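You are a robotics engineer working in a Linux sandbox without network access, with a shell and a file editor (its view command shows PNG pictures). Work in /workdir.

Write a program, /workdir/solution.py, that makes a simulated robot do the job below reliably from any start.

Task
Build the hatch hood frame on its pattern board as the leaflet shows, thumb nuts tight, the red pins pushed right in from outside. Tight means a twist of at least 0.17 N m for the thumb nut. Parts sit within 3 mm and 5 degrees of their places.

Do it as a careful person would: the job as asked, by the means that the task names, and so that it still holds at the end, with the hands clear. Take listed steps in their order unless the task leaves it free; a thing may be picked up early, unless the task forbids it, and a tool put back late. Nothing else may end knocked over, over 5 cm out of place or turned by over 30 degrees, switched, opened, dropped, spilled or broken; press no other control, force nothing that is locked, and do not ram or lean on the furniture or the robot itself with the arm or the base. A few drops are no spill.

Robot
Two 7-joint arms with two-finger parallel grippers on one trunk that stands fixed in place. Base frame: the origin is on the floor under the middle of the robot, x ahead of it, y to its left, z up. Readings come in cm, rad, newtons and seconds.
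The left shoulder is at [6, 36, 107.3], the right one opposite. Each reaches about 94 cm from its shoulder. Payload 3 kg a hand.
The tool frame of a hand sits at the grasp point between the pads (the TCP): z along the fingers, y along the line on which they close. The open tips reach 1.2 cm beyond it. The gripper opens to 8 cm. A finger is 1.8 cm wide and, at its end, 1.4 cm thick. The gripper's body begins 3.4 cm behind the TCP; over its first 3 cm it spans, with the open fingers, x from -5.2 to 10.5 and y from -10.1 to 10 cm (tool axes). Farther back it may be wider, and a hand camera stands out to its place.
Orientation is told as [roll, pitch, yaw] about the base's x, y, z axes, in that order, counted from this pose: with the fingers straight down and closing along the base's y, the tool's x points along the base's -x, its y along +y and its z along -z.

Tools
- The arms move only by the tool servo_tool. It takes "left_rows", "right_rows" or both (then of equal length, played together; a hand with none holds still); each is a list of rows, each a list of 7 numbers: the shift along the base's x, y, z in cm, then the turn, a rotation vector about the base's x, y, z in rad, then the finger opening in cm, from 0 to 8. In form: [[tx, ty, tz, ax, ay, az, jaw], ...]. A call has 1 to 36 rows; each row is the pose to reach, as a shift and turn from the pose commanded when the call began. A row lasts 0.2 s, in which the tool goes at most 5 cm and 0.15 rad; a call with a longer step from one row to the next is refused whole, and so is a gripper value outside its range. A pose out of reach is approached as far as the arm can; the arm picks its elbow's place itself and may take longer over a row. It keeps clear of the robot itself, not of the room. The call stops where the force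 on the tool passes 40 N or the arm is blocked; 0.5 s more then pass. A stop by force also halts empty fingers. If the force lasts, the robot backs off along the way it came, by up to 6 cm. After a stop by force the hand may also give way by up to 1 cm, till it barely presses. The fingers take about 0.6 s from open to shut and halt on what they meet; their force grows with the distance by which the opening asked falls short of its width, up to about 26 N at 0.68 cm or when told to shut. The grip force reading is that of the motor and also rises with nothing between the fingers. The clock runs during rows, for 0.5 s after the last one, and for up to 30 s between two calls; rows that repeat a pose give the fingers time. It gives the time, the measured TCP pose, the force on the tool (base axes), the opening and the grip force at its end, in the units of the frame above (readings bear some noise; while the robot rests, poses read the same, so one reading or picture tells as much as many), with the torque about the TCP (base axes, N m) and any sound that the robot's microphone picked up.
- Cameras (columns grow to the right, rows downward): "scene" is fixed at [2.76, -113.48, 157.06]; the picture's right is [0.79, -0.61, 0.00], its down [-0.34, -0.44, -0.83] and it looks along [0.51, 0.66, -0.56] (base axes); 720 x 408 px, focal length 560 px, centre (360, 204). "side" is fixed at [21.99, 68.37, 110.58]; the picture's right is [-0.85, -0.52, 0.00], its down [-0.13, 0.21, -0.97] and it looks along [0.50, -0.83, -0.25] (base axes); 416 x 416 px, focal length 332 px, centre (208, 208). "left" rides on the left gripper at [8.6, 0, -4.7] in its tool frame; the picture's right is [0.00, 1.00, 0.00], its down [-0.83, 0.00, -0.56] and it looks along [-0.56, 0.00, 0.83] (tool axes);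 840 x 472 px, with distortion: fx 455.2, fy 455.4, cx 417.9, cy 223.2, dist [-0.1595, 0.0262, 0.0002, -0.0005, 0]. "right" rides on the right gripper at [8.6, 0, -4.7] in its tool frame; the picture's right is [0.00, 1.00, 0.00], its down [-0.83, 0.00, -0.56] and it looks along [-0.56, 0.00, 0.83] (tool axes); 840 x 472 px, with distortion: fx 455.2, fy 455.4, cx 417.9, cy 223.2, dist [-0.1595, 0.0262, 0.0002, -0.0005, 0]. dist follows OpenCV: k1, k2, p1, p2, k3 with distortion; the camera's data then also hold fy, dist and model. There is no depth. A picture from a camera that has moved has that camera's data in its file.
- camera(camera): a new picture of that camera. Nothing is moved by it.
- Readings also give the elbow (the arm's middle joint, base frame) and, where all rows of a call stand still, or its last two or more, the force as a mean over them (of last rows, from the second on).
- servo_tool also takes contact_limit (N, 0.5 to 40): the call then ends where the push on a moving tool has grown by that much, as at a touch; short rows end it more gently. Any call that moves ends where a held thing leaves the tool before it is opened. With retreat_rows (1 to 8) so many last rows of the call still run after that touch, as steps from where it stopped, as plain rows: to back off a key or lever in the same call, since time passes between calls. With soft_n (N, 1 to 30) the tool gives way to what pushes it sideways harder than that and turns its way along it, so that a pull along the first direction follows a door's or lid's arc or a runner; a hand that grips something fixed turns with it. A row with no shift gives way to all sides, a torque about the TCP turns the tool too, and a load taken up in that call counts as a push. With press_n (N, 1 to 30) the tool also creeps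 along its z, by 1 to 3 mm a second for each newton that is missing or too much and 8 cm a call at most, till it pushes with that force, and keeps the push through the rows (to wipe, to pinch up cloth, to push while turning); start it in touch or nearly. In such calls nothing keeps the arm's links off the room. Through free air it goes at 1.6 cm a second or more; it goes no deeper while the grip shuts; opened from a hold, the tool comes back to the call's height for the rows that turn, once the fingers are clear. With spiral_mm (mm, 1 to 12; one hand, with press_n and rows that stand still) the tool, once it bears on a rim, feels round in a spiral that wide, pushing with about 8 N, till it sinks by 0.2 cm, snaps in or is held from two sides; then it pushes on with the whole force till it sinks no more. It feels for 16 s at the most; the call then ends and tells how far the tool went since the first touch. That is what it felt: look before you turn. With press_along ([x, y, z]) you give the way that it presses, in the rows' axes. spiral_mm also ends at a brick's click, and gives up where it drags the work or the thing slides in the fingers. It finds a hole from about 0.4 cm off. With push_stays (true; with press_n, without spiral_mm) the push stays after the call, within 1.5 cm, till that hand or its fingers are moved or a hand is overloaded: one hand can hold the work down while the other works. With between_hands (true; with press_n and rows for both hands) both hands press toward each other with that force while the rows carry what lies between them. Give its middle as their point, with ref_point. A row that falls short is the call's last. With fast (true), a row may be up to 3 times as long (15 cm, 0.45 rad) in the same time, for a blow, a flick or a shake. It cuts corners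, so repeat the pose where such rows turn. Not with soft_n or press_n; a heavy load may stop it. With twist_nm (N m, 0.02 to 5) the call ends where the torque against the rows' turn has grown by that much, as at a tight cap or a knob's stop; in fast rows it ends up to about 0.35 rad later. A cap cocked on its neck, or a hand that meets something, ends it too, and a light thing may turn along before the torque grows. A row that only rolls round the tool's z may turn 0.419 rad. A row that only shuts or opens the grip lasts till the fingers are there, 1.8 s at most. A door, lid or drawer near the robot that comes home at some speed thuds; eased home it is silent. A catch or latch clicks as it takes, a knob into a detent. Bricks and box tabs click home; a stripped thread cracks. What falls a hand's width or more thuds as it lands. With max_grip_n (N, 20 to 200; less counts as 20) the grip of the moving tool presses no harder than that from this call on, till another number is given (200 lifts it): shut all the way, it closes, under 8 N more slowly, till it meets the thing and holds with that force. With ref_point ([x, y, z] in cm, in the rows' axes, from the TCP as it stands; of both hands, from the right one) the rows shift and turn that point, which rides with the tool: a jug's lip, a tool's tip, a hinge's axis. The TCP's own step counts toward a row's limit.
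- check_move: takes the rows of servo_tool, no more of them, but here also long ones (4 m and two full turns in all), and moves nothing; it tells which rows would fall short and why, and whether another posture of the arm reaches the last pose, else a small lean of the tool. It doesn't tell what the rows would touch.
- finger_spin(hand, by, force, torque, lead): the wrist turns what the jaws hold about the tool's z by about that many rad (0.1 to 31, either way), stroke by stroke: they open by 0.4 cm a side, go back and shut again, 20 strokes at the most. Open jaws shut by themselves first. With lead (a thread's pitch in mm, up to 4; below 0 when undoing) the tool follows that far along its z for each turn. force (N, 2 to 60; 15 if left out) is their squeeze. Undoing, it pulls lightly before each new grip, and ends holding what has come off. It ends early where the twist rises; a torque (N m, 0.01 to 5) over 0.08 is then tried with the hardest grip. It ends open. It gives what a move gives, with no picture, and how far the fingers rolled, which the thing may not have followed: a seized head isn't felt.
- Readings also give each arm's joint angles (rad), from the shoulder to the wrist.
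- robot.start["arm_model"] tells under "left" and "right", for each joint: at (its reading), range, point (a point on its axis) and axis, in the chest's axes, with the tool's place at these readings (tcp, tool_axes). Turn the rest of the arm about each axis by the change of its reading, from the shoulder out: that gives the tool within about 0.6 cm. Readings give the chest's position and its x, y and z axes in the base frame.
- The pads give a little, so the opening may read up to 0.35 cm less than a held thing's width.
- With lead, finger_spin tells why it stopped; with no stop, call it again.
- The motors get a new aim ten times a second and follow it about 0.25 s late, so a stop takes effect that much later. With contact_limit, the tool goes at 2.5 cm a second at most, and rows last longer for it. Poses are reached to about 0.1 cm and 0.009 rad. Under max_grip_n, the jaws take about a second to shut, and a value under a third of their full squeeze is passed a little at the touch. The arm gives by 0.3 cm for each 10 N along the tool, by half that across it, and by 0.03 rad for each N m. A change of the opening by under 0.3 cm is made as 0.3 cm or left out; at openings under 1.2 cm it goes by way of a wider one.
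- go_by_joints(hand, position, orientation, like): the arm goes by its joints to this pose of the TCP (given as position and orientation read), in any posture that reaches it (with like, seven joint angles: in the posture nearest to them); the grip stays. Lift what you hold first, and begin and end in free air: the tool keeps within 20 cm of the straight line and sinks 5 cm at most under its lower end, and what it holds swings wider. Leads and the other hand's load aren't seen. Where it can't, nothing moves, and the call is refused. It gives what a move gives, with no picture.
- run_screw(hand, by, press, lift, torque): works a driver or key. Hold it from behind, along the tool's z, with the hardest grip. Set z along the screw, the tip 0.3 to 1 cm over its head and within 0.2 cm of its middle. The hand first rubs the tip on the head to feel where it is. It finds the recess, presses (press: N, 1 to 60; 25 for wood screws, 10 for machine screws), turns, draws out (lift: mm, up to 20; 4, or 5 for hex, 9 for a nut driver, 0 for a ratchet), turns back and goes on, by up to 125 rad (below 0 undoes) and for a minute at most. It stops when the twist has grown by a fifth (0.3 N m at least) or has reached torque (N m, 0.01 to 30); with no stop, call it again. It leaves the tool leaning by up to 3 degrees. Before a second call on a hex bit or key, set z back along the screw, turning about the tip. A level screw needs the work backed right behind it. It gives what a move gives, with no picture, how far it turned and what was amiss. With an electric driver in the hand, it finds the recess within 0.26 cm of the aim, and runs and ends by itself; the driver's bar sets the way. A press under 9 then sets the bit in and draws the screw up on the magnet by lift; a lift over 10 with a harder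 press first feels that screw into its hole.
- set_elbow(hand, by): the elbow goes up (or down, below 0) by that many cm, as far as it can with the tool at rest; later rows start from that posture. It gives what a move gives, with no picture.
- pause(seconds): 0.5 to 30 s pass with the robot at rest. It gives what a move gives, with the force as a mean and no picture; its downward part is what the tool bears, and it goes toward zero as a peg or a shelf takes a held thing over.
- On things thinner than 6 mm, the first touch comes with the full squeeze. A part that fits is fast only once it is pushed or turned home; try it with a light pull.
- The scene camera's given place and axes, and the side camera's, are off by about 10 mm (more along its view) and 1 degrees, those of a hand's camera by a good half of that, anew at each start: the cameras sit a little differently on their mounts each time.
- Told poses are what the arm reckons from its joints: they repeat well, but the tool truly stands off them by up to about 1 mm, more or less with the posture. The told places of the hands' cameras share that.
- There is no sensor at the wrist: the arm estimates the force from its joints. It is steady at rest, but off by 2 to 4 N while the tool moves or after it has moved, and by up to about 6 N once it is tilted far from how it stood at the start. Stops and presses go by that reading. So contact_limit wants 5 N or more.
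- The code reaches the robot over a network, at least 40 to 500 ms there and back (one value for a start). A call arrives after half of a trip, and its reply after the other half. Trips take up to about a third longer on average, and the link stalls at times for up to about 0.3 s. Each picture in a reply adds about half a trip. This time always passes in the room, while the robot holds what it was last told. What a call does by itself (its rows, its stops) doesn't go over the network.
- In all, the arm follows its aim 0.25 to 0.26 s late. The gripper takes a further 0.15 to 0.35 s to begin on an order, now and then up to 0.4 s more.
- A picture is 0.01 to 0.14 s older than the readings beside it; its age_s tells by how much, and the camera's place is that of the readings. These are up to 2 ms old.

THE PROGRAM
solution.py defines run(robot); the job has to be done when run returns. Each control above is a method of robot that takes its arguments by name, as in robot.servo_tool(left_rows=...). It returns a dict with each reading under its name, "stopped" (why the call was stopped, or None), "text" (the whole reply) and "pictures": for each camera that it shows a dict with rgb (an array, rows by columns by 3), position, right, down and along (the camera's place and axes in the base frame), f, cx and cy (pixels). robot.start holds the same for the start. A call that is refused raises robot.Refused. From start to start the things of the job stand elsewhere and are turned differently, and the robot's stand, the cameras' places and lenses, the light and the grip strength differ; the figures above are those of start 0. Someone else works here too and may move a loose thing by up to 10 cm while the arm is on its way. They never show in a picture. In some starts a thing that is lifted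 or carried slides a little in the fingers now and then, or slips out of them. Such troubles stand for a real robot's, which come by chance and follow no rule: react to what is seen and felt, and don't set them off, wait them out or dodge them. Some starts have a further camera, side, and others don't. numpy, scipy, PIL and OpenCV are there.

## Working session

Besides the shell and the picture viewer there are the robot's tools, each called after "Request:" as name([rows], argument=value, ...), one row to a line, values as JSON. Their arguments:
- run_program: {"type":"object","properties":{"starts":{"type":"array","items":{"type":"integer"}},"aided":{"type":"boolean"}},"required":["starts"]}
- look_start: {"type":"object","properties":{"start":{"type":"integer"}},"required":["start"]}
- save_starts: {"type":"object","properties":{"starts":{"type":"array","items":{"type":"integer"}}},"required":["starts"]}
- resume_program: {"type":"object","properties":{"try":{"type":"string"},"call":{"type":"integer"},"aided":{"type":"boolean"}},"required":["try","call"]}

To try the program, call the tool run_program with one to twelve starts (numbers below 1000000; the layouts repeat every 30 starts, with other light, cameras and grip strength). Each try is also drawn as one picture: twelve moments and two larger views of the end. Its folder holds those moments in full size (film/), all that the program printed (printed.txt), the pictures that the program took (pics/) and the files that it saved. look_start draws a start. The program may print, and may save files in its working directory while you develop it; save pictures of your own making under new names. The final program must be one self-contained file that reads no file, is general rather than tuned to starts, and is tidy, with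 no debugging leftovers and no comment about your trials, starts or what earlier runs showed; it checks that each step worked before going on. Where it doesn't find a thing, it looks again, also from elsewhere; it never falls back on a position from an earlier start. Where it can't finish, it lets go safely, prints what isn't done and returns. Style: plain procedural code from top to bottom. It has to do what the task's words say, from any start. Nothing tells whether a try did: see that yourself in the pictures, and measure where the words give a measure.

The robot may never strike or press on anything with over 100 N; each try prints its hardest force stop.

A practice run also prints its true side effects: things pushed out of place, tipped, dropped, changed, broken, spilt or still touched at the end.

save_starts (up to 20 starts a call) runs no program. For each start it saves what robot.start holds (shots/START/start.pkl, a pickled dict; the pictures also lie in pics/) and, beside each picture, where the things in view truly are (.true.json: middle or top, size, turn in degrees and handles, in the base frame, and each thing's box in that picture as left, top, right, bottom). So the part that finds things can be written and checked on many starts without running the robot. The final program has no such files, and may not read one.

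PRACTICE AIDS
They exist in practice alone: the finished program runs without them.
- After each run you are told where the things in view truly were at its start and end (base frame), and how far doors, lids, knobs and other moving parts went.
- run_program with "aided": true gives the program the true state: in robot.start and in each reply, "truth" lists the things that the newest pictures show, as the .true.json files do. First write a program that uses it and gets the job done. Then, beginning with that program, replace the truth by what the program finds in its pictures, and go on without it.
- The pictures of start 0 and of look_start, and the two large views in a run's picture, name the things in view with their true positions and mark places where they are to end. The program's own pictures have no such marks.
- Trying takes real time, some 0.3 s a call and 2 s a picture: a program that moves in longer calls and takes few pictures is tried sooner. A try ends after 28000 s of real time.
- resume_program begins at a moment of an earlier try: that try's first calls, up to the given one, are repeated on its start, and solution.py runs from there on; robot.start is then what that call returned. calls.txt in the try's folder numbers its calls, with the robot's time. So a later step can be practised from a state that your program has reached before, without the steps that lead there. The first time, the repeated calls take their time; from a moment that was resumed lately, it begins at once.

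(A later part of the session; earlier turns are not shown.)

```bash
cd /workdir && for s in 17 18 19 20 21 22 23 24 25 26; do echo "== $s"; grep -E "TROUBLE|found|CRASH|!!|cpu" runs/020_start$s/notes.txt | cut -c1-230; done
```

```text
== 17
 141    312 p47 !! servo_tool stopped in row 7 (left hand): the force on the tool changed by as much as was asked; the commanded pose now li []
 142    315 p47 !! servo_tool stopped in row 4 (left hand): the force on the tool changed by as much as was asked; the commanded pose now li []
 143    316 p47 !! servo_tool stopped in row 4 (left hand): the force on the tool changed by as much as was asked; the commanded pose now li []
 150    325 p49 TROUBLE the mount can't be fitted as it is held
 154    333 p49 !! servo_tool stopped in row 7 (left hand): the force on the tool changed by as much as was asked; the commanded pose now li []
 155    335 p49 !! servo_tool stopped in row 3 (left hand): the force on the tool changed by as much as was asked; the commanded pose now li []
 167    371 p53 found mount 0.664 [ 71.034 -11.003  75.224   0.003   0.002   0.01 ]
 186    408 p57 !! servo_tool stopped in row 7 (left hand): the force on the tool changed by as much as was asked; the commanded pose now li []
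 187    411 p57 !! servo_tool stopped in row 5 (left hand): the force on the tool changed by as much as was asked; the commanded pose now li []
 202    427 p61 TROUBLE the mount has slipped
 206    436 p61 !! servo_tool stopped in row 7 (left hand): the force on the tool changed by as much as was asked; the commanded pose now li []
 207    438 p61 !! servo_tool stopped in row 3 (left hand): the force on the tool changed by as much as was asked; the commanded pose now li []
 220    476 p65 found mount 0.677 [ 70.816 -11.289  75.22    0.003   0.001   0.023]
 327    683 p92 !! servo_tool stopped in row 4 (left hand): the force on the tool changed by as much as was asked; the commanded pose now li []
 328    685 p92 !! servo_tool stopped in row 4 (left hand): the force on the tool changed by as much as was asked; the commanded pose now li []
 333    690 p94 !! servo_tool stopped in row 4 (left hand): the force on the tool changed by as much as was asked; the commanded pose now li []
 334    692 p94 !! servo_tool stopped in row 4 (left hand): the force on the tool changed by as much as was asked; the commanded pose now li []
 335    693 p94 !! servo_tool stopped in row 3 (left hand): it sank and bears again, or is held from two sides; the commanded pose is now th []
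 481   1012 p100 !! servo_tool stopped in row 4 (right hand): the force on the tool changed by as much as was asked; the commanded pose now l []
 482   1014 p100 !! servo_tool stopped in row 3 (right hand): the force on the tool changed by as much as was asked; the commanded pose now l []
 485   1016 p101 !! servo_tool stopped in row 4 (right hand): the force on the tool changed by as much as was asked; the commanded pose now l []
 486   1018 p101 !! servo_tool stopped in row 3 (right hand): the force on the tool changed by as much as was asked; the commanded pose now l []
 487   1020 p101 !! servo_tool stopped in row 3 (right hand): it sank and bears again, or is held from two sides; the commanded pose is now t []
 567   1189 p107 !! servo_tool stopped in row 4 (left hand): the force on the tool changed by as much as was asked; the commanded pose now li []
 568   1191 p107 !! servo_tool stopped in row 3 (left hand): the force on the tool changed by as much as was asked; the commanded pose now li []
 571   1194 p108 !! servo_tool stopped in row 5 (left hand): the force on the tool changed by as much as was asked; the commanded pose now li []
 572   1196 p108 !! servo_tool stopped in row 3 (left hand): the force on the tool changed by as much as was asked; the commanded pose now li []
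 573   1197 p108 !! servo_tool stopped in row 3 (left hand): it sank and bears again, or is held from two sides; the commanded pose is now th []
 649   1368 p112 !! servo_tool stopped in row 16 (right hand): the held thing left the tool; the commanded pose is now the measured one []
 649   1372 p112 TROUBLE the right hand was stopped on its way
 661   1398 p116 found nut 0.558 [ 67.679 -18.674  75.245  -0.009   0.025  -0.036]
 672   1421 p119 !! servo_tool stopped in row 4 (right hand): the force on the tool changed by as much as was asked; the commanded pose now l []
 750   1595 p123 !! servo_tool stopped in row 9 (left hand): the force on the tool changed by as much as was asked; the commanded pose now li []
 852   1804 p155 !! servo_tool stopped in row 4 (left hand): the force on the tool changed by as much as was asked; the commanded pose now li []
 909   1924 p168 !! servo_tool stopped in row 7 (right hand): the force on the tool changed by as much as was asked; the commanded pose now l []
 985   2055 p192 TROUBLE the batten is not where it was
 994   2077 p196 found batten 0.741 [ 68.294 -35.455  74.202  -0.019   0.002  -2.808]
1012   2109 p202 cpu {'OPENBLAS_NUM_THREADS': '1', 'OMP_NUM_THREADS': '1'} 2 160.502 MB 187
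== 18
 191    382 p62 !! servo_tool stopped in row 6 (right hand): the held thing left the tool; the commanded pose is now the measured one []
 191    384 p62 TROUBLE the right hand was stopped on its way
 203    409 p66 found mount 0.648 [ 84.232 -49.625  74.029   0.003   0.005  -2.136]
 385    793 p80 !! servo_tool stopped in row 5 (right hand): the force on the tool changed by as much as was asked; the commanded pose now l []
 386    795 p80 !! servo_tool stopped in row 3 (right hand): the force on the tool changed by as much as was asked; the commanded pose now l []
 391    799 p82 !! servo_tool stopped in row 4 (right hand): the force on the tool changed by as much as was asked; the commanded pose now l []
 394    803 p82 !! servo_tool stopped in row 3 (right hand): it sank and bears again, or is held from two sides; the commanded pose is now t []
 470    970 p86 !! servo_tool stopped in row 6 (left hand): the held thing left the tool; the commanded pose is now the measured one []
 470    972 p86 TROUBLE the left hand was stopped on its way
 471    972 p86 !! servo_tool  ['heard: thud, thud']
 482    998 p90 found nut 0.183 [62.186 23.629 75.792 -3.094  1.051  1.627]
 493   1024 p93 !! servo_tool stopped in row 4 (left hand): the force on the tool changed by as much as was asked; the commanded pose now li []
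 562   1166 p96 CRASH Traceback (most recent call last):
    raise Trouble(f"no way was found to fit a {kind}")
<run_path>.Trouble: no way was found to fit a nut
 563   1174 p96 cpu {'OPENBLAS_NUM_THREADS': '1', 'OMP_NUM_THREADS': '1'} 2 92.047 MB 185
== 19
 118    271 p43 TROUBLE the mount is not where it was
 128    303 p47 found mount 0.455 [66.006 15.267 74.042 -0.015  0.006  3.112]
 137    333 p48 !! servo_tool stopped in row 7 (left hand): the force on the tool changed by as much as was asked; the commanded pose now li []
 389    831 p84 !! servo_tool stopped in row 5 (right hand): the force on the tool changed by as much as was asked; the commanded pose now l []
 390    833 p84 !! servo_tool stopped in row 3 (right hand): the force on the tool changed by as much as was asked; the commanded pose now l []
 395    837 p86 !! servo_tool stopped in row 4 (right hand): the force on the tool changed by as much as was asked; the commanded pose now l []
 396    839 p86 !! servo_tool stopped in row 3 (right hand): the force on the tool changed by as much as was asked; the commanded pose now l []
 397    840 p86 !! servo_tool stopped in row 3 (right hand): it sank and bears again, or is held from two sides; the commanded pose is now t []
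 477   1005 p92 !! servo_tool stopped in row 4 (left hand): the force on the tool changed by as much as was asked; the commanded pose now li []
 478   1006 p92 !! servo_tool stopped in row 3 (left hand): the force on the tool changed by as much as was asked; the commanded pose now li []
 483   1010 p94 !! servo_tool stopped in row 5 (left hand): the force on the tool changed by as much as was asked; the commanded pose now li []
 484   1012 p94 !! servo_tool stopped in row 3 (left hand): the force on the tool changed by as much as was asked; the commanded pose now li []
 485   1014 p94 !! servo_tool stopped in row 3 (left hand): it sank and bears again, or is held from two sides; the commanded pose is now th []
 645   1359 p105 !! servo_tool stopped in row 9 (left hand): the force on the tool changed by as much as was asked; the commanded pose now li []
 871   1817 p164 TROUBLE the batten is not where it was
 880   1839 p168 found batten 0.853 [ 68.682 -34.084  73.997  -0.014  -0.002  -2.718]
 898   1870 p174 cpu {'OPENBLAS_NUM_THREADS': '1', 'OMP_NUM_THREADS': '1'} 2 165.395 MB 192
== 20
  67    167 p28 !! servo_tool stopped in row 4 (right hand): the held thing left the tool; the commanded pose is now the measured one []
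  69    169 p30 TROUBLE the pad has slipped
  70    169 p30 !! servo_tool stopped in row 4 (right hand): the force on the tool changed by as much as was asked; the commanded pose now l []
  71    171 p30 !! servo_tool stopped in row 2 (right hand): the force on the tool changed by as much as was asked; the commanded pose now l []
  82    217 p34 found pad 0.473 [ 74.952 -24.432  76.911   3.05   -0.003   0.008]
  89    256 p35 !! servo_tool stopped in row 4 (left hand): the force on the tool changed by as much as was asked; the commanded pose now li []
  90    258 p35 !! servo_tool stopped in row 2 (left hand): the force on the tool changed by as much as was asked; the commanded pose now li []
  91    260 p35 TROUBLE something is in the way to the pad
 101    312 p39 found pad 0.272 [ 76.042 -20.235  76.827   2.933  -0.002  -0.003]
 104    347 p40 TROUBLE the pad is not where it was
 113    398 p44 found pad 0.236 [ 78.436 -24.177  75.098   0.007  -0.003  -0.001]
 130    438 p50 !! servo_tool stopped in row 5 (right hand): the force on the tool changed by as much as was asked; the commanded pose now l []
 131    440 p50 !! servo_tool stopped in row 3 (right hand): the force on the tool changed by as much as was asked; the commanded pose now l []
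 140    447 p54 !! servo_tool stopped in row 5 (right hand): the force on the tool changed by as much as was asked; the commanded pose now l []
 141    449 p54 !! servo_tool stopped in row 3 (right hand): the force on the tool changed by as much as was asked; the commanded pose now l []
 147    470 p56 !! servo_tool stopped in row 4 (right hand): the force on the tool changed by as much as was asked; the commanded pose now l []
 148    472 p56 !! servo_tool stopped in row 3 (right hand): the force on the tool changed by as much as was asked; the commanded pose now l []
 154    494 p58 !! servo_tool stopped in row 5 (right hand): the force on the tool changed by as much as was asked; the commanded pose now l []
 155    496 p58 !! servo_tool stopped in row 3 (right hand): the force on the tool changed by as much as was asked; the commanded pose now l []
 158    516 p59 TROUBLE the pad did not go in
 160    518 p59 !! servo_tool stopped in row 3 (right hand): the force on the tool changed by as much as was asked; the commanded pose now l []
 161    519 p59 !! servo_tool stopped in row 3 (right hand): the force on the tool changed by as much as was asked; the commanded pose now l []
 172    545 p63 found pad 0.782 [ 76.3   -24.165  78.071  -0.002   0.001  -3.14 ]
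 256    700 p87 !! servo_tool stopped in row 8 (right hand): the force on the tool changed by as much as was asked; the commanded pose now l []
 307    793 p103 !! servo_tool stopped in row 4 (left hand): the force on the tool changed by as much as was asked; the commanded pose now li []
 312    798 p104 !! servo_tool stopped in row 4 (left hand): the force on the tool changed by as much as was asked; the commanded pose now li []
 313    800 p104 !! servo_tool stopped in row 3 (left hand): the force on the tool changed by as much as was asked; the commanded pose now li []
 466   1116 p110 !! servo_tool stopped in row 4 (right hand): the force on the tool changed by as much as was asked; the commanded pose now l []
 467   1118 p110 !! servo_tool stopped in row 3 (right hand): the force on the tool changed by as much as was asked; the commanded pose now l []
 630   1453 p123 !! servo_tool stopped in row 4 (right hand): the force on the tool changed by as much as was asked; the commanded pose now l []
 707   1624 p127 !! servo_tool stopped in row 4 (left hand): the held thing left the tool; the commanded pose is now the measured one []
 707   1626 p127 TROUBLE the left hand was stopped on its way
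 718   1666 p131 found bow 0.481 [73.983 31.966 74.569 -0.011 -0.016 -1.564]
 726   1708 p132 !! servo_tool stopped in row 9 (left hand): the force on the tool changed by as much as was asked; the commanded pose now li []
 777   1802 p147 !! servo_tool stopped in row 5 (left hand): the force on the tool changed by as much as was asked; the commanded pose now li []
 778   1804 p147 !! servo_tool stopped in row 4 (left hand): the force on the tool changed by as much as was asked; the commanded pose now li []
 791   1825 p152 !! servo_tool stopped in row 5 (left hand): the force on the tool changed by as much as was asked; the commanded pose now li []
 792   1827 p152 !! servo_tool stopped in row 4 (left hand): the force on the tool changed by as much as was asked; the commanded pose now li []
 793   1828 p152 !! servo_tool stopped in row 4 (left hand): the force on the tool changed by as much as was asked; the commanded pose now li []
 807   1868 p157 !! servo_tool stopped in row 5 (left hand): the force on the tool changed by as much as was asked; the commanded pose now li []
 808   1870 p157 !! servo_tool stopped in row 4 (left hand): the force on the tool changed by as much as was asked; the commanded pose now li []
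 819   1901 p160 !! servo_tool stopped in row 6 (left hand): the force on the tool changed by as much as was asked; the commanded pose now li []
 820   1903 p160 !! servo_tool stopped in row 4 (left hand): the force on the tool changed by as much as was asked; the commanded pose now li []
 828   1930 p162 TROUBLE the bow did not go in
 842   1978 p166 found bow 0.477 [73.824 24.76  74.705 -0.003 -0.006 -1.578]
 858   2027 p170 !! servo_tool stopped in row 5 (left hand): the force on the tool changed by as much as was asked; the commanded pose now li []
 859   2029 p170 !! servo_tool stopped in row 3 (left hand): the force on the tool changed by as much as was asked; the commanded pose now li []
 871   2050 p174 !! servo_tool stopped in row 5 (left hand): the force on the tool changed by as much as was asked; the commanded pose now li []
 872   2052 p174 !! servo_tool stopped in row 3 (left hand): the force on the tool changed by as much as was asked; the commanded pose now li []
 885   2091 p178 !! servo_tool stopped in row 5 (left hand): the force on the tool changed by as much as was asked; the commanded pose now li []
 886   2093 p178 !! servo_tool stopped in row 3 (left hand): the force on the tool changed by as much as was asked; the commanded pose now li []
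 887   2094 p178 !! servo_tool stopped in row 3 (left hand): it sank and bears again, or is held from two sides; the commanded pose is now th []
 905   2135 p185 !! servo_tool stopped in row 5 (left hand): the force on the tool changed by as much as was asked; the commanded pose now li []
 906   2137 p185 !! servo_tool stopped in row 4 (left hand): the force on the tool changed by as much as was asked; the commanded pose now li []
 907   2138 p185 !! servo_tool stopped in row 3 (left hand): it sank and bears again, or is held from two sides; the commanded pose is now th []
 914   2169 p187 TROUBLE the bow did not go in
 917   2180 p187 !! servo_tool stopped in row 6 (left hand): the force on the tool changed by as much as was asked; the commanded pose now li []
 918   2182 p187 !! servo_tool stopped in row 3 (left hand): the force on the tool changed by as much as was asked; the commanded pose now li []
 929   2220 p191 found bow 0.484 [73.937 24.78  74.738  0.002  0.005  1.575]
 949   2272 p197 !! servo_tool stopped in row 5 (left hand): the force on the tool changed by as much as was asked; the commanded pose now li []
 950   2274 p197 !! servo_tool stopped in row 4 (left hand): the force on the tool changed by as much as was asked; the commanded pose now li []
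 966   2298 p203 !! servo_tool stopped in row 5 (left hand): the force on the tool changed by as much as was asked; the commanded pose now li []
 967   2300 p203 !! servo_tool stopped in row 4 (left hand): the force on the tool changed by as much as was asked; the commanded pose now li []
 968   2302 p203 !! servo_tool stopped in row 3 (left hand): it sank and bears again, or is held from two sides; the commanded pose is now th []
 988   2341 p211 !! servo_tool stopped in row 4 (left hand): the force on the tool changed by as much as was asked; the commanded pose now li []
 989   2343 p211 !! servo_tool stopped in row 4 (left hand): the force on the tool changed by as much as was asked; the commanded pose now li []
 990   2344 p211 !! servo_tool stopped in row 3 (left hand): the force on the tool changed by as much as was asked; the commanded pose now li []
 991   2346 p211 !! servo_tool stopped in row 3 (left hand): it sank and bears again, or is held from two sides; the commanded pose is now th []
1011   2378 p219 !! servo_tool stopped in row 5 (left hand): the force on the tool changed by as much as was asked; the commanded pose now li []
1012   2380 p219 !! servo_tool stopped in row 3 (left hand): the force on the tool changed by as much as was asked; the commanded pose now li []
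1013   2381 p219 !! servo_tool stopped in row 4 (left hand): the force on the tool changed by as much as was asked; the commanded pose now li []
1016   2401 p220 TROUBLE the bow did not go in
1019   2415 p220 !! servo_tool stopped in row 6 (left hand): the force on the tool changed by as much as was asked; the commanded pose now li []
1031   2455 p224 found bow 0.468 [73.809 24.715 74.693 -0.003 -0.006 -1.567]
1057   2512 p233 !! servo_tool stopped in row 5 (left hand): the force on the tool changed by as much as was asked; the commanded pose now li []
1058   2514 p233 !! servo_tool stopped in row 7 (left hand): the force on the tool changed by as much as was asked; the commanded pose now li []
1059   2516 p233 !! servo_tool stopped in row 4 (left hand): the force on the tool changed by as much as was asked; the commanded pose now li []
1114   2640 p249 !! servo_tool stopped in row 4 (left hand): the force on the tool changed by as much as was asked; the commanded pose now li []
1115   2641 p249 !! servo_tool stopped in row 3 (left hand): the force on the tool changed by as much as was asked; the commanded pose now li []
1120   2645 p251 !! servo_tool stopped in row 4 (left hand): the force on the tool changed by as much as was asked; the commanded pose now li []
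1121   2647 p251 !! servo_tool stopped in row 3 (left hand): the force on the tool changed by as much as was asked; the commanded pose now li []
1122   2648 p251 !! servo_tool stopped in row 3 (left hand): it sank and bears again, or is held from two sides; the commanded pose is now th []
1156   2723 p259 !! servo_tool stopped in row 7 (right hand): the force on the tool passed its limit at 40 N (the readings are from after the []
1264   2922 p289 TROUBLE the batten is not where it was
1273   2945 p293 found batten 0.871 [ 68.631 -36.65   73.924  -0.     -0.002   0.362]
1289   2975 p298 cpu {'OPENBLAS_NUM_THREADS': '1', 'OMP_NUM_THREADS': '1'} 2 466.91 MB 204
== 21
 174    365 p58 !! servo_tool stopped in row 7 (right hand): the force on the tool changed by as much as was asked; the commanded pose now l []
 685   1410 p113 !! servo_tool stopped in row 12 (right hand): the held thing left the tool; the commanded pose is now the measured one []
 685   1414 p113 TROUBLE the right hand was stopped on its way
 696   1445 p117 found pin 0.457 [ 67.139 -41.682  74.78   -0.008  -0.006   0.704]
 707   1487 p118 !! servo_tool stopped in row 7 (right hand): the force on the tool changed by as much as was asked; the commanded pose now l []
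 742   1560 p125 !! servo_tool stopped in row 7 (right hand): the force on the tool changed by as much as was asked; the commanded pose now l []
 770   1604 p134 !! servo_tool stopped in row 4 (right hand): the force on the tool changed by as much as was asked; the commanded pose now l []
 771   1606 p134 !! servo_tool stopped in row 3 (right hand): the force on the tool changed by as much as was asked; the commanded pose now l []
 774   1608 p135 !! servo_tool stopped in row 4 (right hand): the force on the tool changed by as much as was asked; the commanded pose now l []
 775   1610 p135 !! servo_tool stopped in row 4 (right hand): the force on the tool changed by as much as was asked; the commanded pose now l []
 776   1612 p135 !! servo_tool stopped in row 3 (right hand): it sank and bears again, or is held from two sides; the commanded pose is now t []
 815   1700 p144 !! servo_tool stopped in row 4 (right hand): the force on the tool changed by as much as was asked; the commanded pose now l []
 816   1702 p144 !! servo_tool stopped in row 4 (right hand): the force on the tool changed by as much as was asked; the commanded pose now l []
 824   1713 p146 CRASH Traceback (most recent call last):
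    raise Trouble(f"no way was found to fit a {kind}")
<run_path>.Trouble: no way was found to fit a pin
 825   1721 p146 cpu {'OPENBLAS_NUM_THREADS': '1', 'OMP_NUM_THREADS': '1'} 2 144.551 MB 194
== 22
 361    807 p75 !! servo_tool stopped in row 4 (right hand): the force on the tool changed by as much as was asked; the commanded pose now l []
 442    991 p81 !! servo_tool stopped in row 4 (left hand): the force on the tool changed by as much as was asked; the commanded pose now li []
 860   1877 p164 cpu {'OPENBLAS_NUM_THREADS': '1', 'OMP_NUM_THREADS': '1'} 2 132.292 MB 192
== 23
  88    227 p41 TROUBLE the pad has moved
  97    256 p45 found pad 0.666 [71.099  9.647 73.776  0.008 -0.    -3.119]
 218    485 p82 !! servo_tool stopped in row 7 (right hand): the force on the tool changed by as much as was asked; the commanded pose now l []
 230    505 p84 !! servo_tool stopped in row 15 (right hand): the held thing left the tool; the commanded pose is now the measured one []
 230    509 p84 TROUBLE the right hand was stopped on its way
 241    541 p88 found mount 0.275 [ 69.774 -29.741  73.945  -0.058  -0.22   -2.969]
 249    594 p92 found mount 0.334 [ 85.749 -22.139  76.865  -0.021  -0.332   3.139]
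 251    608 p93 TROUBLE the mount is not where it was
 260    641 p97 found mount 0.298 [ 88.044 -22.15   76.541  -0.018  -0.525   3.136]
 269    695 p101 found mount 0.305 [89.702  3.611 78.512  0.403 -0.523 -0.919]
 269    695 p101 CRASH Traceback (most recent call last):
    raise Trouble(f"no way was found to fit a {kind}")
<run_path>.Trouble: no way was found to fit a mount
 270    713 p101 cpu {'OPENBLAS_NUM_THREADS': '1', 'OMP_NUM_THREADS': '1'} 2 205.505 MB 195
== 24
 202    456 p68 !! servo_tool stopped in row 5 (left hand): the force on the tool changed by as much as was asked; the commanded pose now li []
 513   1122 p87 !! servo_tool stopped in row 4 (right hand): the force on the tool changed by as much as was asked; the commanded pose now l []
 677   1493 p114 !! servo_tool stopped in row 8 (left hand): the force on the tool changed by as much as was asked; the commanded pose now li []
 798   1732 p145 TROUBLE the batten is not where it was
 807   1755 p149 found batten 0.801 [ 68.997 -34.907  74.089  -0.013  -0.001  -2.698]
 825   1787 p155 cpu {'OPENBLAS_NUM_THREADS': '1', 'OMP_NUM_THREADS': '1'} 2 127.075 MB 185
== 25
 107    223 p41 TROUBLE the mount is not where it was
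 116    244 p45 found mount 0.609 [ 68.563 -53.225  73.916   0.003   0.005   1.534]
 181    358 p64 TROUBLE the mount is not where it was
 190    381 p68 found mount 0.641 [ 87.456 -55.696  73.885   0.007   0.005   1.38 ]
 198    398 p69 !! servo_tool stopped in row 7 (right hand): the force on the tool changed by as much as was asked; the commanded pose now l []
 199    400 p69 !! servo_tool stopped in row 2 (right hand): the force on the tool changed by as much as was asked; the commanded pose now l []
 445    899 p82 TROUBLE the nut did not come tight
 455    924 p86 found nut 0.556 [81.525  2.054 76.778  0.01   0.034  0.002]
 484    983 p91 !! servo_tool stopped in row 4 (right hand): the force on the tool changed by as much as was asked; the commanded pose now l []
 493    992 p93 !! servo_tool stopped in row 3 (right hand): it sank and bears again, or is held from two sides; the commanded pose is now t []
 654   1316 p105 !! servo_tool stopped in row 4 (right hand): the force on the tool changed by as much as was asked; the commanded pose now l []
 823   1675 p135 !! servo_tool stopped in row 4 (left hand): the force on the tool changed by as much as was asked; the commanded pose now li []
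 824   1677 p135 !! servo_tool stopped in row 3 (left hand): the force on the tool changed by as much as was asked; the commanded pose now li []
 831   1682 p138 !! servo_tool stopped in row 4 (left hand): the force on the tool changed by as much as was asked; the commanded pose now li []
 832   1684 p138 !! servo_tool stopped in row 3 (left hand): the force on the tool changed by as much as was asked; the commanded pose now li []
 833   1685 p138 !! servo_tool stopped in row 3 (left hand): it sank and bears again, or is held from two sides; the commanded pose is now th []
 873   1758 p148 !! servo_tool stopped in row 4 (right hand): the force on the tool changed by as much as was asked; the commanded pose now l []
 874   1759 p148 !! servo_tool stopped in row 3 (right hand): the force on the tool changed by as much as was asked; the commanded pose now l []
 881   1764 p151 !! servo_tool stopped in row 4 (right hand): the force on the tool changed by as much as was asked; the commanded pose now l []
 882   1766 p151 !! servo_tool stopped in row 3 (right hand): the force on the tool changed by as much as was asked; the commanded pose now l []
 883   1767 p151 !! servo_tool stopped in row 3 (right hand): it sank and bears again, or is held from two sides; the commanded pose is now t []
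 972   1937 p176 TROUBLE the batten is not where it was
 981   1959 p180 found batten 0.832 [ 69.343 -35.068  74.005  -0.005  -0.003  -2.691]
 997   1986 p185 cpu {'OPENBLAS_NUM_THREADS': '1', 'OMP_NUM_THREADS': '1'} 2 146.395 MB 192
== 26
  68    155 p30 !! servo_tool stopped in row 4 (right hand): the force on the tool changed by as much as was asked; the commanded pose now l []
  69    156 p30 !! servo_tool stopped in row 3 (right hand): the force on the tool changed by as much as was asked; the commanded pose now l []
  76    162 p33 !! servo_tool stopped in row 4 (right hand): the force on the tool changed by as much as was asked; the commanded pose now l []
  77    163 p33 !! servo_tool stopped in row 3 (right hand): the force on the tool changed by as much as was asked; the commanded pose now l []
 190    404 p62 !! servo_tool stopped in row 7 (right hand): the force on the tool changed by as much as was asked; the commanded pose now l []
 528   1087 p86 !! servo_tool stopped in row 4 (left hand): the force on the tool changed by as much as was asked; the commanded pose now li []
 529   1089 p86 !! servo_tool stopped in row 3 (left hand): the force on the tool changed by as much as was asked; the commanded pose now li []
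 534   1093 p88 !! servo_tool stopped in row 4 (left hand): the force on the tool changed by as much as was asked; the commanded pose now li []
 535   1094 p88 !! servo_tool stopped in row 3 (left hand): the force on the tool changed by as much as was asked; the commanded pose now li []
 536   1096 p88 !! servo_tool stopped in row 3 (left hand): it sank and bears again, or is held from two sides; the commanded pose is now th []
 767   1579 p120 !! servo_tool stopped in row 2 (right hand): the force on the tool passed its limit at 40 N (the readings are from after the []
 787   1620 p126 !! servo_tool stopped in row 4 (left hand): the force on the tool changed by as much as was asked; the commanded pose now li []
 788   1622 p126 !! servo_tool stopped in row 3 (left hand): the force on the tool changed by as much as was asked; the commanded pose now li []
 803   1633 p133 !! servo_tool stopped in row 5 (left hand): the force on the tool changed by as much as was asked; the commanded pose now li []
 804   1635 p133 !! servo_tool stopped in row 3 (left hand): the force on the tool changed by as much as was asked; the commanded pose now li []
 805   1636 p133 !! servo_tool stopped in row 3 (left hand): it sank and bears again, or is held from two sides; the commanded pose is now th []
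 874   1770 p150 !! servo_tool stopped in row 4 (right hand): the force on the tool changed by as much as was asked; the commanded pose now l []
 875   1771 p150 !! servo_tool stopped in row 3 (right hand): the force on the tool changed by as much as was asked; the commanded pose now l []
 878   1774 p151 !! servo_tool stopped in row 4 (right hand): the force on the tool changed by as much as was asked; the commanded pose now l []
 879   1775 p151 !! servo_tool stopped in row 3 (right hand): the force on the tool changed by as much as was asked; the commanded pose now l []
 880   1777 p151 !! servo_tool stopped in row 3 (right hand): it sank and bears again, or is held from two sides; the commanded pose is now t []
 933   1865 p169 TROUBLE the batten is not where it was
 943   1888 p173 found batten 0.838 [ 67.751 -36.295  74.102   0.      0.001  -2.708]
 965   1920 p181 cpu {'OPENBLAS_NUM_THREADS': '1', 'OMP_NUM_THREADS': '1'} 2 137.565 MB 185
```

```bash
cd /workdir && cat calls.py show.py t26.py; awk '$1>=460 && $1<=565' runs/020_start18/notes.txt | grep -v -E "cand|stroke \[" | cut -c1-200; python calls.py 020_start18 464 472
```

```text
import pickle,sys,numpy as np
np.set_printoptions(suppress=True,precision=2,linewidth=200)
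L=pickle.load(open(f'runs/{sys.argv[1]}/log.pkl','rb')); base=int(sys.argv[4]) if len(sys.argv)>4 else 0
for i in range(int(sys.argv[2]),int(sys.argv[3])+1):
    n,kw,r=L[i-base]
    if isinstance(r,str): print(i,n,'REFUSED',r); continue
    h='right' if 'right_rows' in kw else 'left' if 'left_rows' in kw else kw.get('hand',kw.get('camera'))
    rows=kw.get(h+'_rows'); extra=[l for l in r['text'].split('\n') if not l.startswith(('left_','right_','time_s','chest','truth'))]
    print(i,r.get('time_s'),n,h,(len(rows),np.array(rows[-1])) if rows else '',{k:v for k,v in kw.items() if 'rows' not in k and k not in('camera','hand')},'pos',r.get(h+'_position'),'F',r.get(h+'_wrist_force'),'q',np.array(r.get(h+'_joint angles',[])),' '.join(extra)[:330] if n!='camera' else '')
# show.py run pic... : pictures with all fits made on them
from lib import *
import sys
run=sys.argv[1]; F=load_fits(run); ims=[]; pics=list(map(int,sys.argv[2:])); z=1.0 if len(pics)>2 else 1.6
for p in pics:
    im=cv2.resize(cv2.imread(pic_files(run)[p-1]),None,fx=z,fy=z,interpolation=cv2.INTER_CUBIC)
    for f in F:
        for v in f['views']:
            if v['pic']==p:
                body=f['body'] or SHAPES[f['kind']]
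                overlay(fill(run,v),body,f['result'][0],z,blockers=f['blockers'],crop=False,col=(255,255,0) if f['body'] else (0,255,0),im=im)
    ims.append(im)
mont(ims,'/workdir/tmp/m.png',1 if len(pics)<3 else 2,1.0,pics)
from lib import *
import sys
run=sys.argv[1]; F=load_fits(run); ims=[]
for f in F:
    if f['kind']==sys.argv[2] and f['call'] in map(int,sys.argv[3:]):
        last=f
        v=fill(run,dict(f['views'][0])); im=overlay(v,SHAPES[f['kind']],f['result'][0],int(__import__('os').environ.get('ZOOM',4)),40,f['blockers']); 
        cv2.putText(im,'%d q%.2f'%(f['call'],f['result'][1]),(5,40),0,0.6,(0,255,255),1); ims.append(im); print(f['call'],p6(f['result'][0]),f['result'][1:])
mont(ims,'tmp/m.png',4)
 462    950 p85 anchor right 0.629 700 [0.072 0.059 0.024] [0.008 0.004 0.001]
 462    950 p85 measure nut 0.456 122 [-0.028 -0.01   0.016 -0.    -0.    -0.   ] near 0.46 far 0.48 colour 1.00
 462    950 p85 built nut True [ 0.028  0.01  -0.016] [ 0.  0. -0.]
 462    950 p85 truth [55.7, 14.5, 75.0]/148.0
 462    950 p85 STATE s8
 462    950 p85 =====plan nut -1 1 left fit [0.    0.    1.9   3.142 0.    0.393] from [55.616 14.56  74.027  0.     0.     0.   ] to [69.955  2.021 77.727  0.     0.     0.001] False
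 465    964 p86 measure nut 0.538 121 [ 0.033 -0.089  0.02   0.     0.     0.   ] near 0.54 far 0.54 colour 1.00
 467    967 p86 feel False 0.013 [ 1.9 -0.5  0.8]
 468    969 p86 shut 2.28 41.1 [ 1.9 -0.5  0.8]
 470    970 p86 !! servo_tool stopped in row 6 (left hand): the held thing left the tool; the commanded pose is now the measured one []
 470    972 p86 TROUBLE the left hand was stopped on its way
 470    972 p86 truth [43.0, 24.9, 45.6]/147.0
 470    972 p86 STATE t971
 471    972 p86 !! servo_tool  ['heard: thud, thud']
 482    998 p90 found nut 0.183 [62.186 23.629 75.792 -3.094  1.051  1.627]
 482    998 p90 =====plan nut -1 1 left fit [ 0.     0.     1.9   -3.142  0.    -2.749] from [57.766  4.228 74.027  0.     0.     0.   ] to [69.955  2.021 77.727  0.     0.     0.001] False
 484   1013 p91 measure nut 0.604 121 [ 0.007 -0.054  0.022  0.     0.     0.   ] near 0.60 far 0.60 colour 1.00
 486   1017 p91 feel False 0.023 [-0.7 -0.5  0. ]
 487   1018 p91 shut 2.17 41.5 [-0.7 -0.7  0.1]
 490   1023 p92 anchor left 0.625 700 [-0.036 -0.133  0.078] [-0.003 -0.001  0.004]
 490   1023 p92 measure nut 0.366 39 [-0.053  0.025  0.088 -0.01   0.015 -0.   ] near 0.37 far 0.34 colour 1.00
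 490   1023 p92 align [ 0.053 -0.025 -1.588] [ 0.01  -0.015  0.   ]
 492   1024 p93 anchor left 0.603 671 [-0.057 -0.143  0.075] [-0.003  0.001  0.005]
 492   1024 p93 measure nut 0.35 37 [-0.016  0.017 -0.014  0.    -0.001 -0.   ] near 0.35 far 0.35 colour 1.00
 492   1024 p93 align [ 0.016 -0.017  0.014] [-0.     0.001  0.   ]
 493   1024 p93 !! servo_tool stopped in row 4 (left hand): the force on the tool changed by as much as was asked; the commanded pose now li []
 493   1026 p93 feel True -0.002 [ 1.1  0.4 -1.2]
 494   1027 p93 feel False -0.002 [ 1.3  0.4 -1.3]
 494   1027 p93 pushed -0.152
 495   1027 p94 anchor left 0.534 587 [-0.063 -0.156  0.053] [-0.002  0.     0.006]
 495   1027 p94 measure nut 0.377 37 [-0.05  -0.025 -0.027 -0.009  0.014  0.   ] near 0.38 far 0.38 colour 1.00
 495   1027 p94 seated [0.065 0.008 0.177] [ 0.008 -0.013  0.   ]
 497   1030 p94 strokes left 37 1.213 [ 0. -0.  0.] -3.467 [ 0.  0. -0.]
 499   1035 p95 anchor left 0.663 700 [-0.013 -0.103  0.028] [ 0.    -0.     0.003]
 500   1038 p95 feel False -0.005 [-0.1 -0.5 -0.6]
 562   1166 p96 anchor left 0.648 700 [-0.036 -0.092  0.026] [-0.003  0.002  0.003]
 562   1166 p96 measure nut 0.552 123 [-0.003  0.024  0.012  0.     0.001 -0.   ] near 0.55 far 0.59 colour 1.00
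 562   1166 p96 built nut True [ 0.003 -0.024 -0.012] [-0.    -0.001  0.   ]
 562   1166 p96 truth [87.7, 20.8, 1.1]/149.0
 562   1166 p96 STATE s9
 562   1166 p96 CRASH Traceback (most recent call last):
 562   1166 p96 STATE crash
 563   1174 p96 cpu {'OPENBLAS_NUM_THREADS': '1', 'OMP_NUM_THREADS': '1'} 2 92.047 MB 185
464 963.9 servo_tool left (30, array([ -4.38, -43.04, -18.6 ,  -0.  ,  -0.  ,  -2.75,   3.55])) {} pos [55.55, 14.59, 80.41] F [0.9, 0.7, -1.5] q [ 0.2   0.46  0.19  2.24 -0.19  0.46 -2.21] left joints allow a turn about the tool's z of: [1.92, -5.061]
465 None camera left  {} pos None F None q [] 
466 965.0 servo_tool left (2, array([ 0.08, -0.08, -1.01, -0.  , -0.  , -0.  ,  3.55])) {} pos [55.71, 14.47, 79.43] F [1.8, 1.8, -1.2] q [ 0.21  0.49  0.18  2.23 -0.2   0.44 -2.2 ] left joints allow a turn about the tool's z of: [1.92, -5.061]
467 967.1 servo_tool left (5, array([ 0.  ,  0.  , -3.5 ,  0.  ,  0.  ,  0.  ,  3.55])) {'contact_limit': 12} pos [55.65, 14.54, 75.94] F [1.9, -0.5, 0.8] q [ 0.23  0.57  0.15  2.21 -0.23  0.38 -2.18] left joints allow a turn about the tool's z of: [1.92, -5.061]
468 968.7 servo_tool left (3, array([0., 0., 0., 0., 0., 0., 0.])) {'max_grip_n': 200} pos [55.65, 14.54, 75.94] F [1.9, -0.5, 0.8] q [ 0.23  0.57  0.15  2.21 -0.23  0.38 -2.18] left joints allow a turn about the tool's z of: [1.92, -5.061]
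469 970.1 servo_tool left (4, array([ 0. ,  0. ,  2.3,  0. ,  0. , -0. ,  0. ])) {} pos [55.67, 14.59, 78.25] F [0.2, -0.6, -2.9] q [ 0.21  0.52  0.18  2.22 -0.22  0.42 -2.19] left joints allow a turn about the tool's z of: [1.92, -5.061]
470 971.7 servo_tool left (13, array([ 14.31, -12.45,   3.9 ,   0.  ,  -0.  ,   0.  ,   0.  ])) {} pos [60.09, 10.67, 82.14] F [0.7, -0.8, 0.7] q [ 0.25  0.54  0.19  2.03 -0.17  0.59 -2.19] left joints allow a turn about the tool's z of: [1.92, -5.061] stopped in row 6 (left hand): the held thing left the tool; the commanded pose is now the measured one
471 973.3 servo_tool left (3, array([0.  , 0.  , 0.  , 0.  , 0.  , 0.  , 3.55])) {} pos [60.1, 10.68, 82.16] F [1.3, -0.3, 0.4] q [ 0.25  0.54  0.19  2.03 -0.17  0.59 -2.19] left joints allow a turn about the tool's z of: [1.92, -5.061] heard: thud, thud
472 974.8 servo_tool left (5, array([ 0.02, -0.01,  4.5 , -0.  ,  0.  , -0.  ,  3.55])) {} pos [60.09, 10.61, 86.63] F [1.1, -1.2, -1.7] q [ 0.23  0.45  0.21  2.04 -0.15  0.68 -2.21] left joints allow a turn about the tool's z of: [1.92, -5.061]
```

```bash
cd /workdir && echo 21; awk '$1>=678 && $1<=700 || $1>=810' runs/020_start21/notes.txt | grep -v -E "cand|stroke \[|!!" | cut -c1-210; grep "=====plan pin" runs/020_start21/notes.txt | cut -c1-210; echo 23;  awk '$1>=208' runs/020_start23/notes.txt | grep -v -E "cand|stroke \[|!!" | cut -c1-210; echo 24;  awk '$1>=786 && $1<=812' runs/020_start24/notes.txt | grep -v -E "cand|stroke \[|!!" | cut -c1-210
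```

```text
21
 678   1387 p112 anchor right 0.603 700 [-0.014  0.055 -0.005] [ 0.002 -0.001 -0.001]
 678   1387 p112 anchor right 0.673 700 [ 0.036  0.041 -0.042] [-0.    -0.001 -0.001]
 678   1387 p112 measure bow 0.544 1128 [-0.058  0.102  0.069  0.005  0.001 -0.   ] near 0.54 far 0.55 colour 1.00
 678   1387 p112 built bow True [ 0.023  0.029 -0.036] [ 0.002  0.001 -0.003]
 678   1387 p112 truth [86.8, -11.0, 85.7]/-90.0 [64.8, -11.0, 85.7]/-89.0
 678   1387 p112 STATE s12
 678   1387 p112 =====plan pin 1 1 right shift [-1.75   0.     0.58   3.142  0.     3.142] from [ 57.867 -39.887  74.78    0.      0.      1.592] to [57.078 11.901 74.78   0.     0.     0.795] True
 680   1403 p113 measure pin 0.597 152 [ 0.023 -0.043 -0.002  0.     0.    -0.013] near 0.60 far 0.60 colour 1.00
 682   1407 p113 feel False -0.0 [ 0.9 -0.3  3.5]
 683   1408 p113 shut 1.42 21.7 [ 0.7 -0.8  2.9]
 685   1414 p113 TROUBLE the right hand was stopped on its way
 685   1414 p113 truth [55.1, -14.2, 74.7]/170.0 [57.0, -24.9, 74.7]/-176.0 [55.2, -33.2, 74.7]/-175.0 [64.8, -40.2, 75.8]/97.0
 685   1414 p113 STATE t1414
 696   1445 p117 found pin 0.457 [ 67.139 -41.682  74.78   -0.008  -0.006   0.704]
 696   1445 p117 =====plan pin 1 1 right shift [-1.75  -0.     0.58   3.142  0.    -0.   ] from [ 55.362 -33.16   74.78    0.      0.      1.627] to [57.078 11.901 74.78   0.     0.    -2.347] True
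 700   1470 p118 measure pin 0.632 182 [ 0.044  0.171 -0.035  0.     0.     0.062] near 0.63 far 0.63 colour 1.00
 810   1697 p142 anchor right 0.554 421 [ 0.205 -0.016 -0.02 ] [-0.003 -0.003 -0.001]
 810   1697 p142 measure pin 0.545 141 [-0.053 -0.197  0.056 -0.006  0.008 -0.008] near 0.55 far 0.55 colour 1.00
 810   1697 p142 align [ 0.2   -0.052  0.046] [-0.011 -0.     0.003]
 812   1698 p143 anchor right 0.56 404 [ 0.172  0.025 -0.017] [-0.002 -0.004 -0.002]
 812   1698 p143 measure pin 0.549 142 [-0.052  0.048 -0.06   0.     0.032  0.009] near 0.55 far 0.58 colour 1.00
 812   1698 p143 align [-0.071 -0.053  0.03 ] [-0.024 -0.    -0.023]
 814   1700 p144 anchor right 0.572 439 [ 0.213  0.005 -0.002] [-0.002 -0.004 -0.004]
 814   1700 p144 measure pin 0.542 144 [ 0.006 -0.017  0.047 -0.003 -0.009  0.002] near 0.54 far 0.59 colour 1.00
 814   1700 p144 align [ 0.037  0.006 -0.033] [0.008 0.    0.003]
 815   1702 p144 feel True 2.818 [ 1.   0.3 -1.5]
 816   1703 p144 feel True 2.659 [-0.5  0.3 -1.9]
 817   1705 p144 feel False 0.359 [ 3.4  7.7 -1.9]
 819   1709 p144 feel False 1.109 [ 7.1 22.2 -6.8]
 820   1710 p144 pushed 0.109
 821   1710 p145 anchor right 0.522 700 [ 0.195  0.031 -0.034] [-0.005  0.    -0.002]
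 821   1710 p145 measure pin 0.61 78 [0.213 0.022 0.241 0.004 0.066 0.01 ] near 0.45 far 0.61 colour 1.00
 821   1710 p145 seated [ 0.132  0.102 -0.257] [-0.045 -0.    -0.038]
 824   1713 p146 anchor right 0.628 568 [0.184 0.024 0.01 ] [-0.002 -0.001 -0.   ]
 824   1713 p146 measure pin 0.592 118 [-0.11  -0.058 -0.001  0.007 -0.001  0.025] near 0.59 far 0.62 colour 1.00
 824   1713 p146 built pin True [ 0.051 -0.11   0.029] [ 0.012  0.    -0.021]
 824   1713 p146 truth [64.7, 3.1, 78.5]/175.0 [86.9, -25.0, 78.5]/-171.0 [86.8, 3.1, 78.5]/-8.0 [67.0, -41.8, 74.7]/-50.0
 824   1713 p146 STATE s15
 824   1713 p146 CRASH Traceback (most recent call last):
  File "solution.py", line 1955, in real_run
    build(*step)
    ~~~~~^^^^^^^
  File "solution.py", line 1932, in build
    raise Trouble(f"no way was found to fit a {kind}")
<run_path>.Trouble: no way was found to fit a pin
 824   1713 p146 STATE crash
 825   1721 p146 cpu {'OPENBLAS_NUM_THREADS': '1', 'OMP_NUM_THREADS': '1'} 2 144.551 MB 194
 678   1387 p112 =====plan pin 1 1 right shift [-1.75   0.     0.58   3.142  0.     3.142] from [ 57.867 -39.887  74.78    0.      0.      1.592] to [57.078 11.901 74.78   0.     0.     0.795] True
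 696   1445 p117 =====plan pin 1 1 right shift [-1.75  -0.     0.58   3.142  0.    -0.   ] from [ 55.362 -33.16   74.78    0.      0.      1.627] to [57.078 11.901 74.78   0.     0.    -2.347] True
 712   1494 p119 =====plan pin 1 1 left fit [-2.038  0.     0.865  3.142 -0.5   -0.   ] from [57.011 11.829 74.78   0.     0.    -2.346] to [86.681  3.209 78.64   0.4    0.    -1.564] False
 732   1531 p124 =====plan pin 1 -1 right shift [-0.09  -0.     0.58  -3.142  0.    -1.571] from [ 56.939 -24.933  74.78    0.      0.     -1.501] to [ 57.47  -29.098  74.78    0.      0.      1.58 ] True
 746   1567 p126 =====plan pin 1 -1 right fit [-1.984  0.     0.836  3.142 -0.4   -0.   ] from [ 57.431 -29.033  74.78    0.      0.      1.592] to [ 86.921 -24.735  78.64   -0.4     0.      1.58 ] False
 782   1625 p137 =====plan pin -1 1 right shift [-0.09  -0.     0.58  -3.142  0.    -1.571] from [ 55.116 -14.269  74.78    0.      0.     -1.718] to [ 57.47  -29.098  74.78    0.      0.      1.58 ] True
 796   1661 p139 =====plan pin -1 1 right fit [-1.984  0.     0.836  3.142 -0.4   -0.   ] from [ 57.533 -29.113  74.78    0.      0.      1.589] to [64.655  2.961 78.64   0.5    0.    -1.563] False
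23
 210    467 p81 anchor right 0.804 243 [-0.228 -0.177 -0.002] [-0.001 -0.004  0.   ]
 210    467 p81 measure mount 0.584 391 [-0.016  0.011  0.017 -0.    -0.003 -0.007] near 0.58 far 0.59 colour 0.50
 210    467 p81 built mount True [-0.051  0.027 -0.076] [-0.001  0.001  0.008]
 210    467 p81 truth [90.3, -51.1, 75.6]/125.0 [84.2, 1.9, 78.0]/-91.0 [67.2, 2.0, 78.0]/90.0 [84.3, -24.0, 78.0]/-90.0
 210    467 p81 STATE s5
 210    467 p81 =====plan mount -1 -1 right shift [ 5.2   -0.288  2.785  3.142 -0.5    1.571] from [ 92.393 -49.678  73.872   0.      0.     -2.532] to [ 64.012 -50.971  73.872   0.      0.      3.131] True
 212    474 p82 measure mount 0.639 337 [-0.052 -0.011  0.057  0.     0.     0.001] near 0.64 far 0.64 colour 1.00
 214    478 p82 feel False 0.004 [ 4.1 -1.7  0.7]
 215    480 p82 shut 2.81 31.2 [ 4.  -1.8  0.7]
 218    487 p82 feel True 0.204 [ 1.1 -2.3  1.4]
 219    489 p82 feel False 0.204 [-0.3 -2.2  7.2]
 223    493 p83 measure mount 0.704 337 [-0.038 -0.004  0.082  0.     0.    -0.005] near 0.70 far 0.71 colour 1.00
 223    493 p83 =====plan mount -1 -1 right fit [5.2   0.    2.1   3.142 0.    3.142] from [ 64.049 -50.968  73.872   0.      0.      3.126] to [ 69.748 -23.998  76.272   0.      0.      3.131] False
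 225    498 p84 measure mount 0.606 393 [-0.096  0.003  0.025  0.     0.    -0.01 ] near 0.61 far 0.61 colour 1.00
 227    502 p84 feel False -0.002 [ 2.2 -1.2  0.7]
 228    504 p84 shut 1.91 30.7 [ 1.8 -1.4  0.7]
 230    509 p84 TROUBLE the right hand was stopped on its way
 230    509 p84 truth [67.5, -30.6, 76.2]/101.0 [84.2, 1.9, 78.0]/-91.0 [67.2, 2.0, 78.0]/90.0 [84.3, -24.0, 78.0]/-90.0
 230    509 p84 STATE t508
 241    541 p88 found mount 0.275 [ 69.774 -29.741  73.945  -0.058  -0.22   -2.969]
 249    594 p92 found mount 0.334 [ 85.749 -22.139  76.865  -0.021  -0.332   3.139]
 249    594 p92 =====plan mount -1 -1 right fit [ 5.377  0.     2.312  3.142 -0.3    3.142] from [ 85.749 -22.139  76.865  -0.021  -0.332   3.139] to [ 69.748 -23.998  76.272   0.      0.      3.131] False
 251    608 p93 measure mount 0.252 370 [-0.05   0.068  0.03  -0.026  0.     0.016] near 0.25 far 0.25 colour 1.00
 251    608 p93 TROUBLE the mount is not where it was
 251    608 p93 truth [67.4, -30.2, 75.6]/101.0 [84.2, 1.9, 78.0]/-91.0 [67.2, 2.0, 78.0]/90.0 [84.3, -24.0, 78.0]/-90.0
 251    608 p93 STATE t608
 260    641 p97 found mount 0.298 [ 88.044 -22.15   76.541  -0.018  -0.525   3.136]
 269    695 p101 found mount 0.305 [89.702  3.611 78.512  0.403 -0.523 -0.919]
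 269    695 p101 CRASH Traceback (most recent call last):
  File "solution.py", line 1955, in real_run
    build(*step)
    ~~~~~^^^^^^^
  File "solution.py", line 1932, in build
    raise Trouble(f"no way was found to fit a {kind}")
<run_path>.Trouble: no way was found to fit a mount
 269    695 p101 STATE crash
 270    713 p101 cpu {'OPENBLAS_NUM_THREADS': '1', 'OMP_NUM_THREADS': '1'} 2 205.505 MB 195
24
 786   1709 p142 anchor right 0.541 369 [ 0.029 -0.028 -0.021] [ 0.004  0.002 -0.001]
 786   1709 p142 measure batten 0.678 104 [-0.018 -0.05   0.041 -0.003 -0.003  0.003] near 0.68 far 0.68 colour 1.00
 786   1709 p142 seated [0.016 0.042 0.108] [ 0.004 -0.007 -0.004]
 789   1712 p143 anchor right 0.633 605 [-0.018 -0.019 -0.026] [ 0.002  0.003 -0.   ]
 789   1712 p143 measure batten 0.763 120 [-0.008  0.006  0.    -0.    -0.001 -0.002] near 0.76 far 0.76 colour 1.00
 789   1712 p143 built batten True [0.024 0.035 0.108] [ 0.004 -0.006 -0.002]
 789   1712 p143 truth [74.7, -31.9, 74.5]/-86.0 [75.8, -5.5, 93.4]/-90.0 [75.7, -11.0, 93.4]/-90.0
 789   1712 p143 STATE s18
 789   1712 p143 =====plan batten 0 -1 right drag [-11.8    -0.      1.4     3.142   0.     -2.742] from [ 74.597 -31.913  74.021   0.      0.      0.065] to [ 69.597 -39.413  74.021   0.      0.      0.065] Tr
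 791   1718 p144 measure batten 0.89 124 [ 0.084 -0.065  0.003  0.     0.    -0.001] near 0.89 far 0.89 colour 1.00
 793   1722 p144 feel False 0.069 [0.2 0.9 1.5]
 794   1724 p144 shut 2.47 31.5 [ 1.2  0.1 -0.2]
 795   1729 p144 feel False 0.011 [1.7 1.5 0.1]
 798   1732 p145 measure batten 0.117 119 [ 0.206 -0.329  0.002  0.     0.     0.   ] near 0.12 far 0.12 colour 0.17
 798   1732 p145 TROUBLE the batten is not where it was
 798   1732 p145 truth [69.1, -34.9, 74.5]/-65.0 [75.8, -5.5, 93.4]/-90.0 [75.7, -11.0, 93.4]/-90.0
 798   1732 p145 STATE t1732
 807   1755 p149 found batten 0.801 [ 68.997 -34.907  74.089  -0.013  -0.001  -2.698]
 807   1755 p149 =====plan batten 0 -1 right fit [ 4.5   -0.     1.4    3.142  0.    -0.   ] from [ 69.    -34.913  74.021   0.      0.     -2.698] to [ 75.789 -16.529  92.921   0.      0.      3.141] False
 809   1760 p150 measure batten 0.97 120 [-0.02   0.096  0.038  0.     0.    -0.001] near 0.97 far 0.97 colour 1.00
 811   1764 p150 feel False 0.019 [-0.2  1.9  1. ]
 812   1766 p150 shut 1.94 31.1 [-0.2  1.9  1. ]
```

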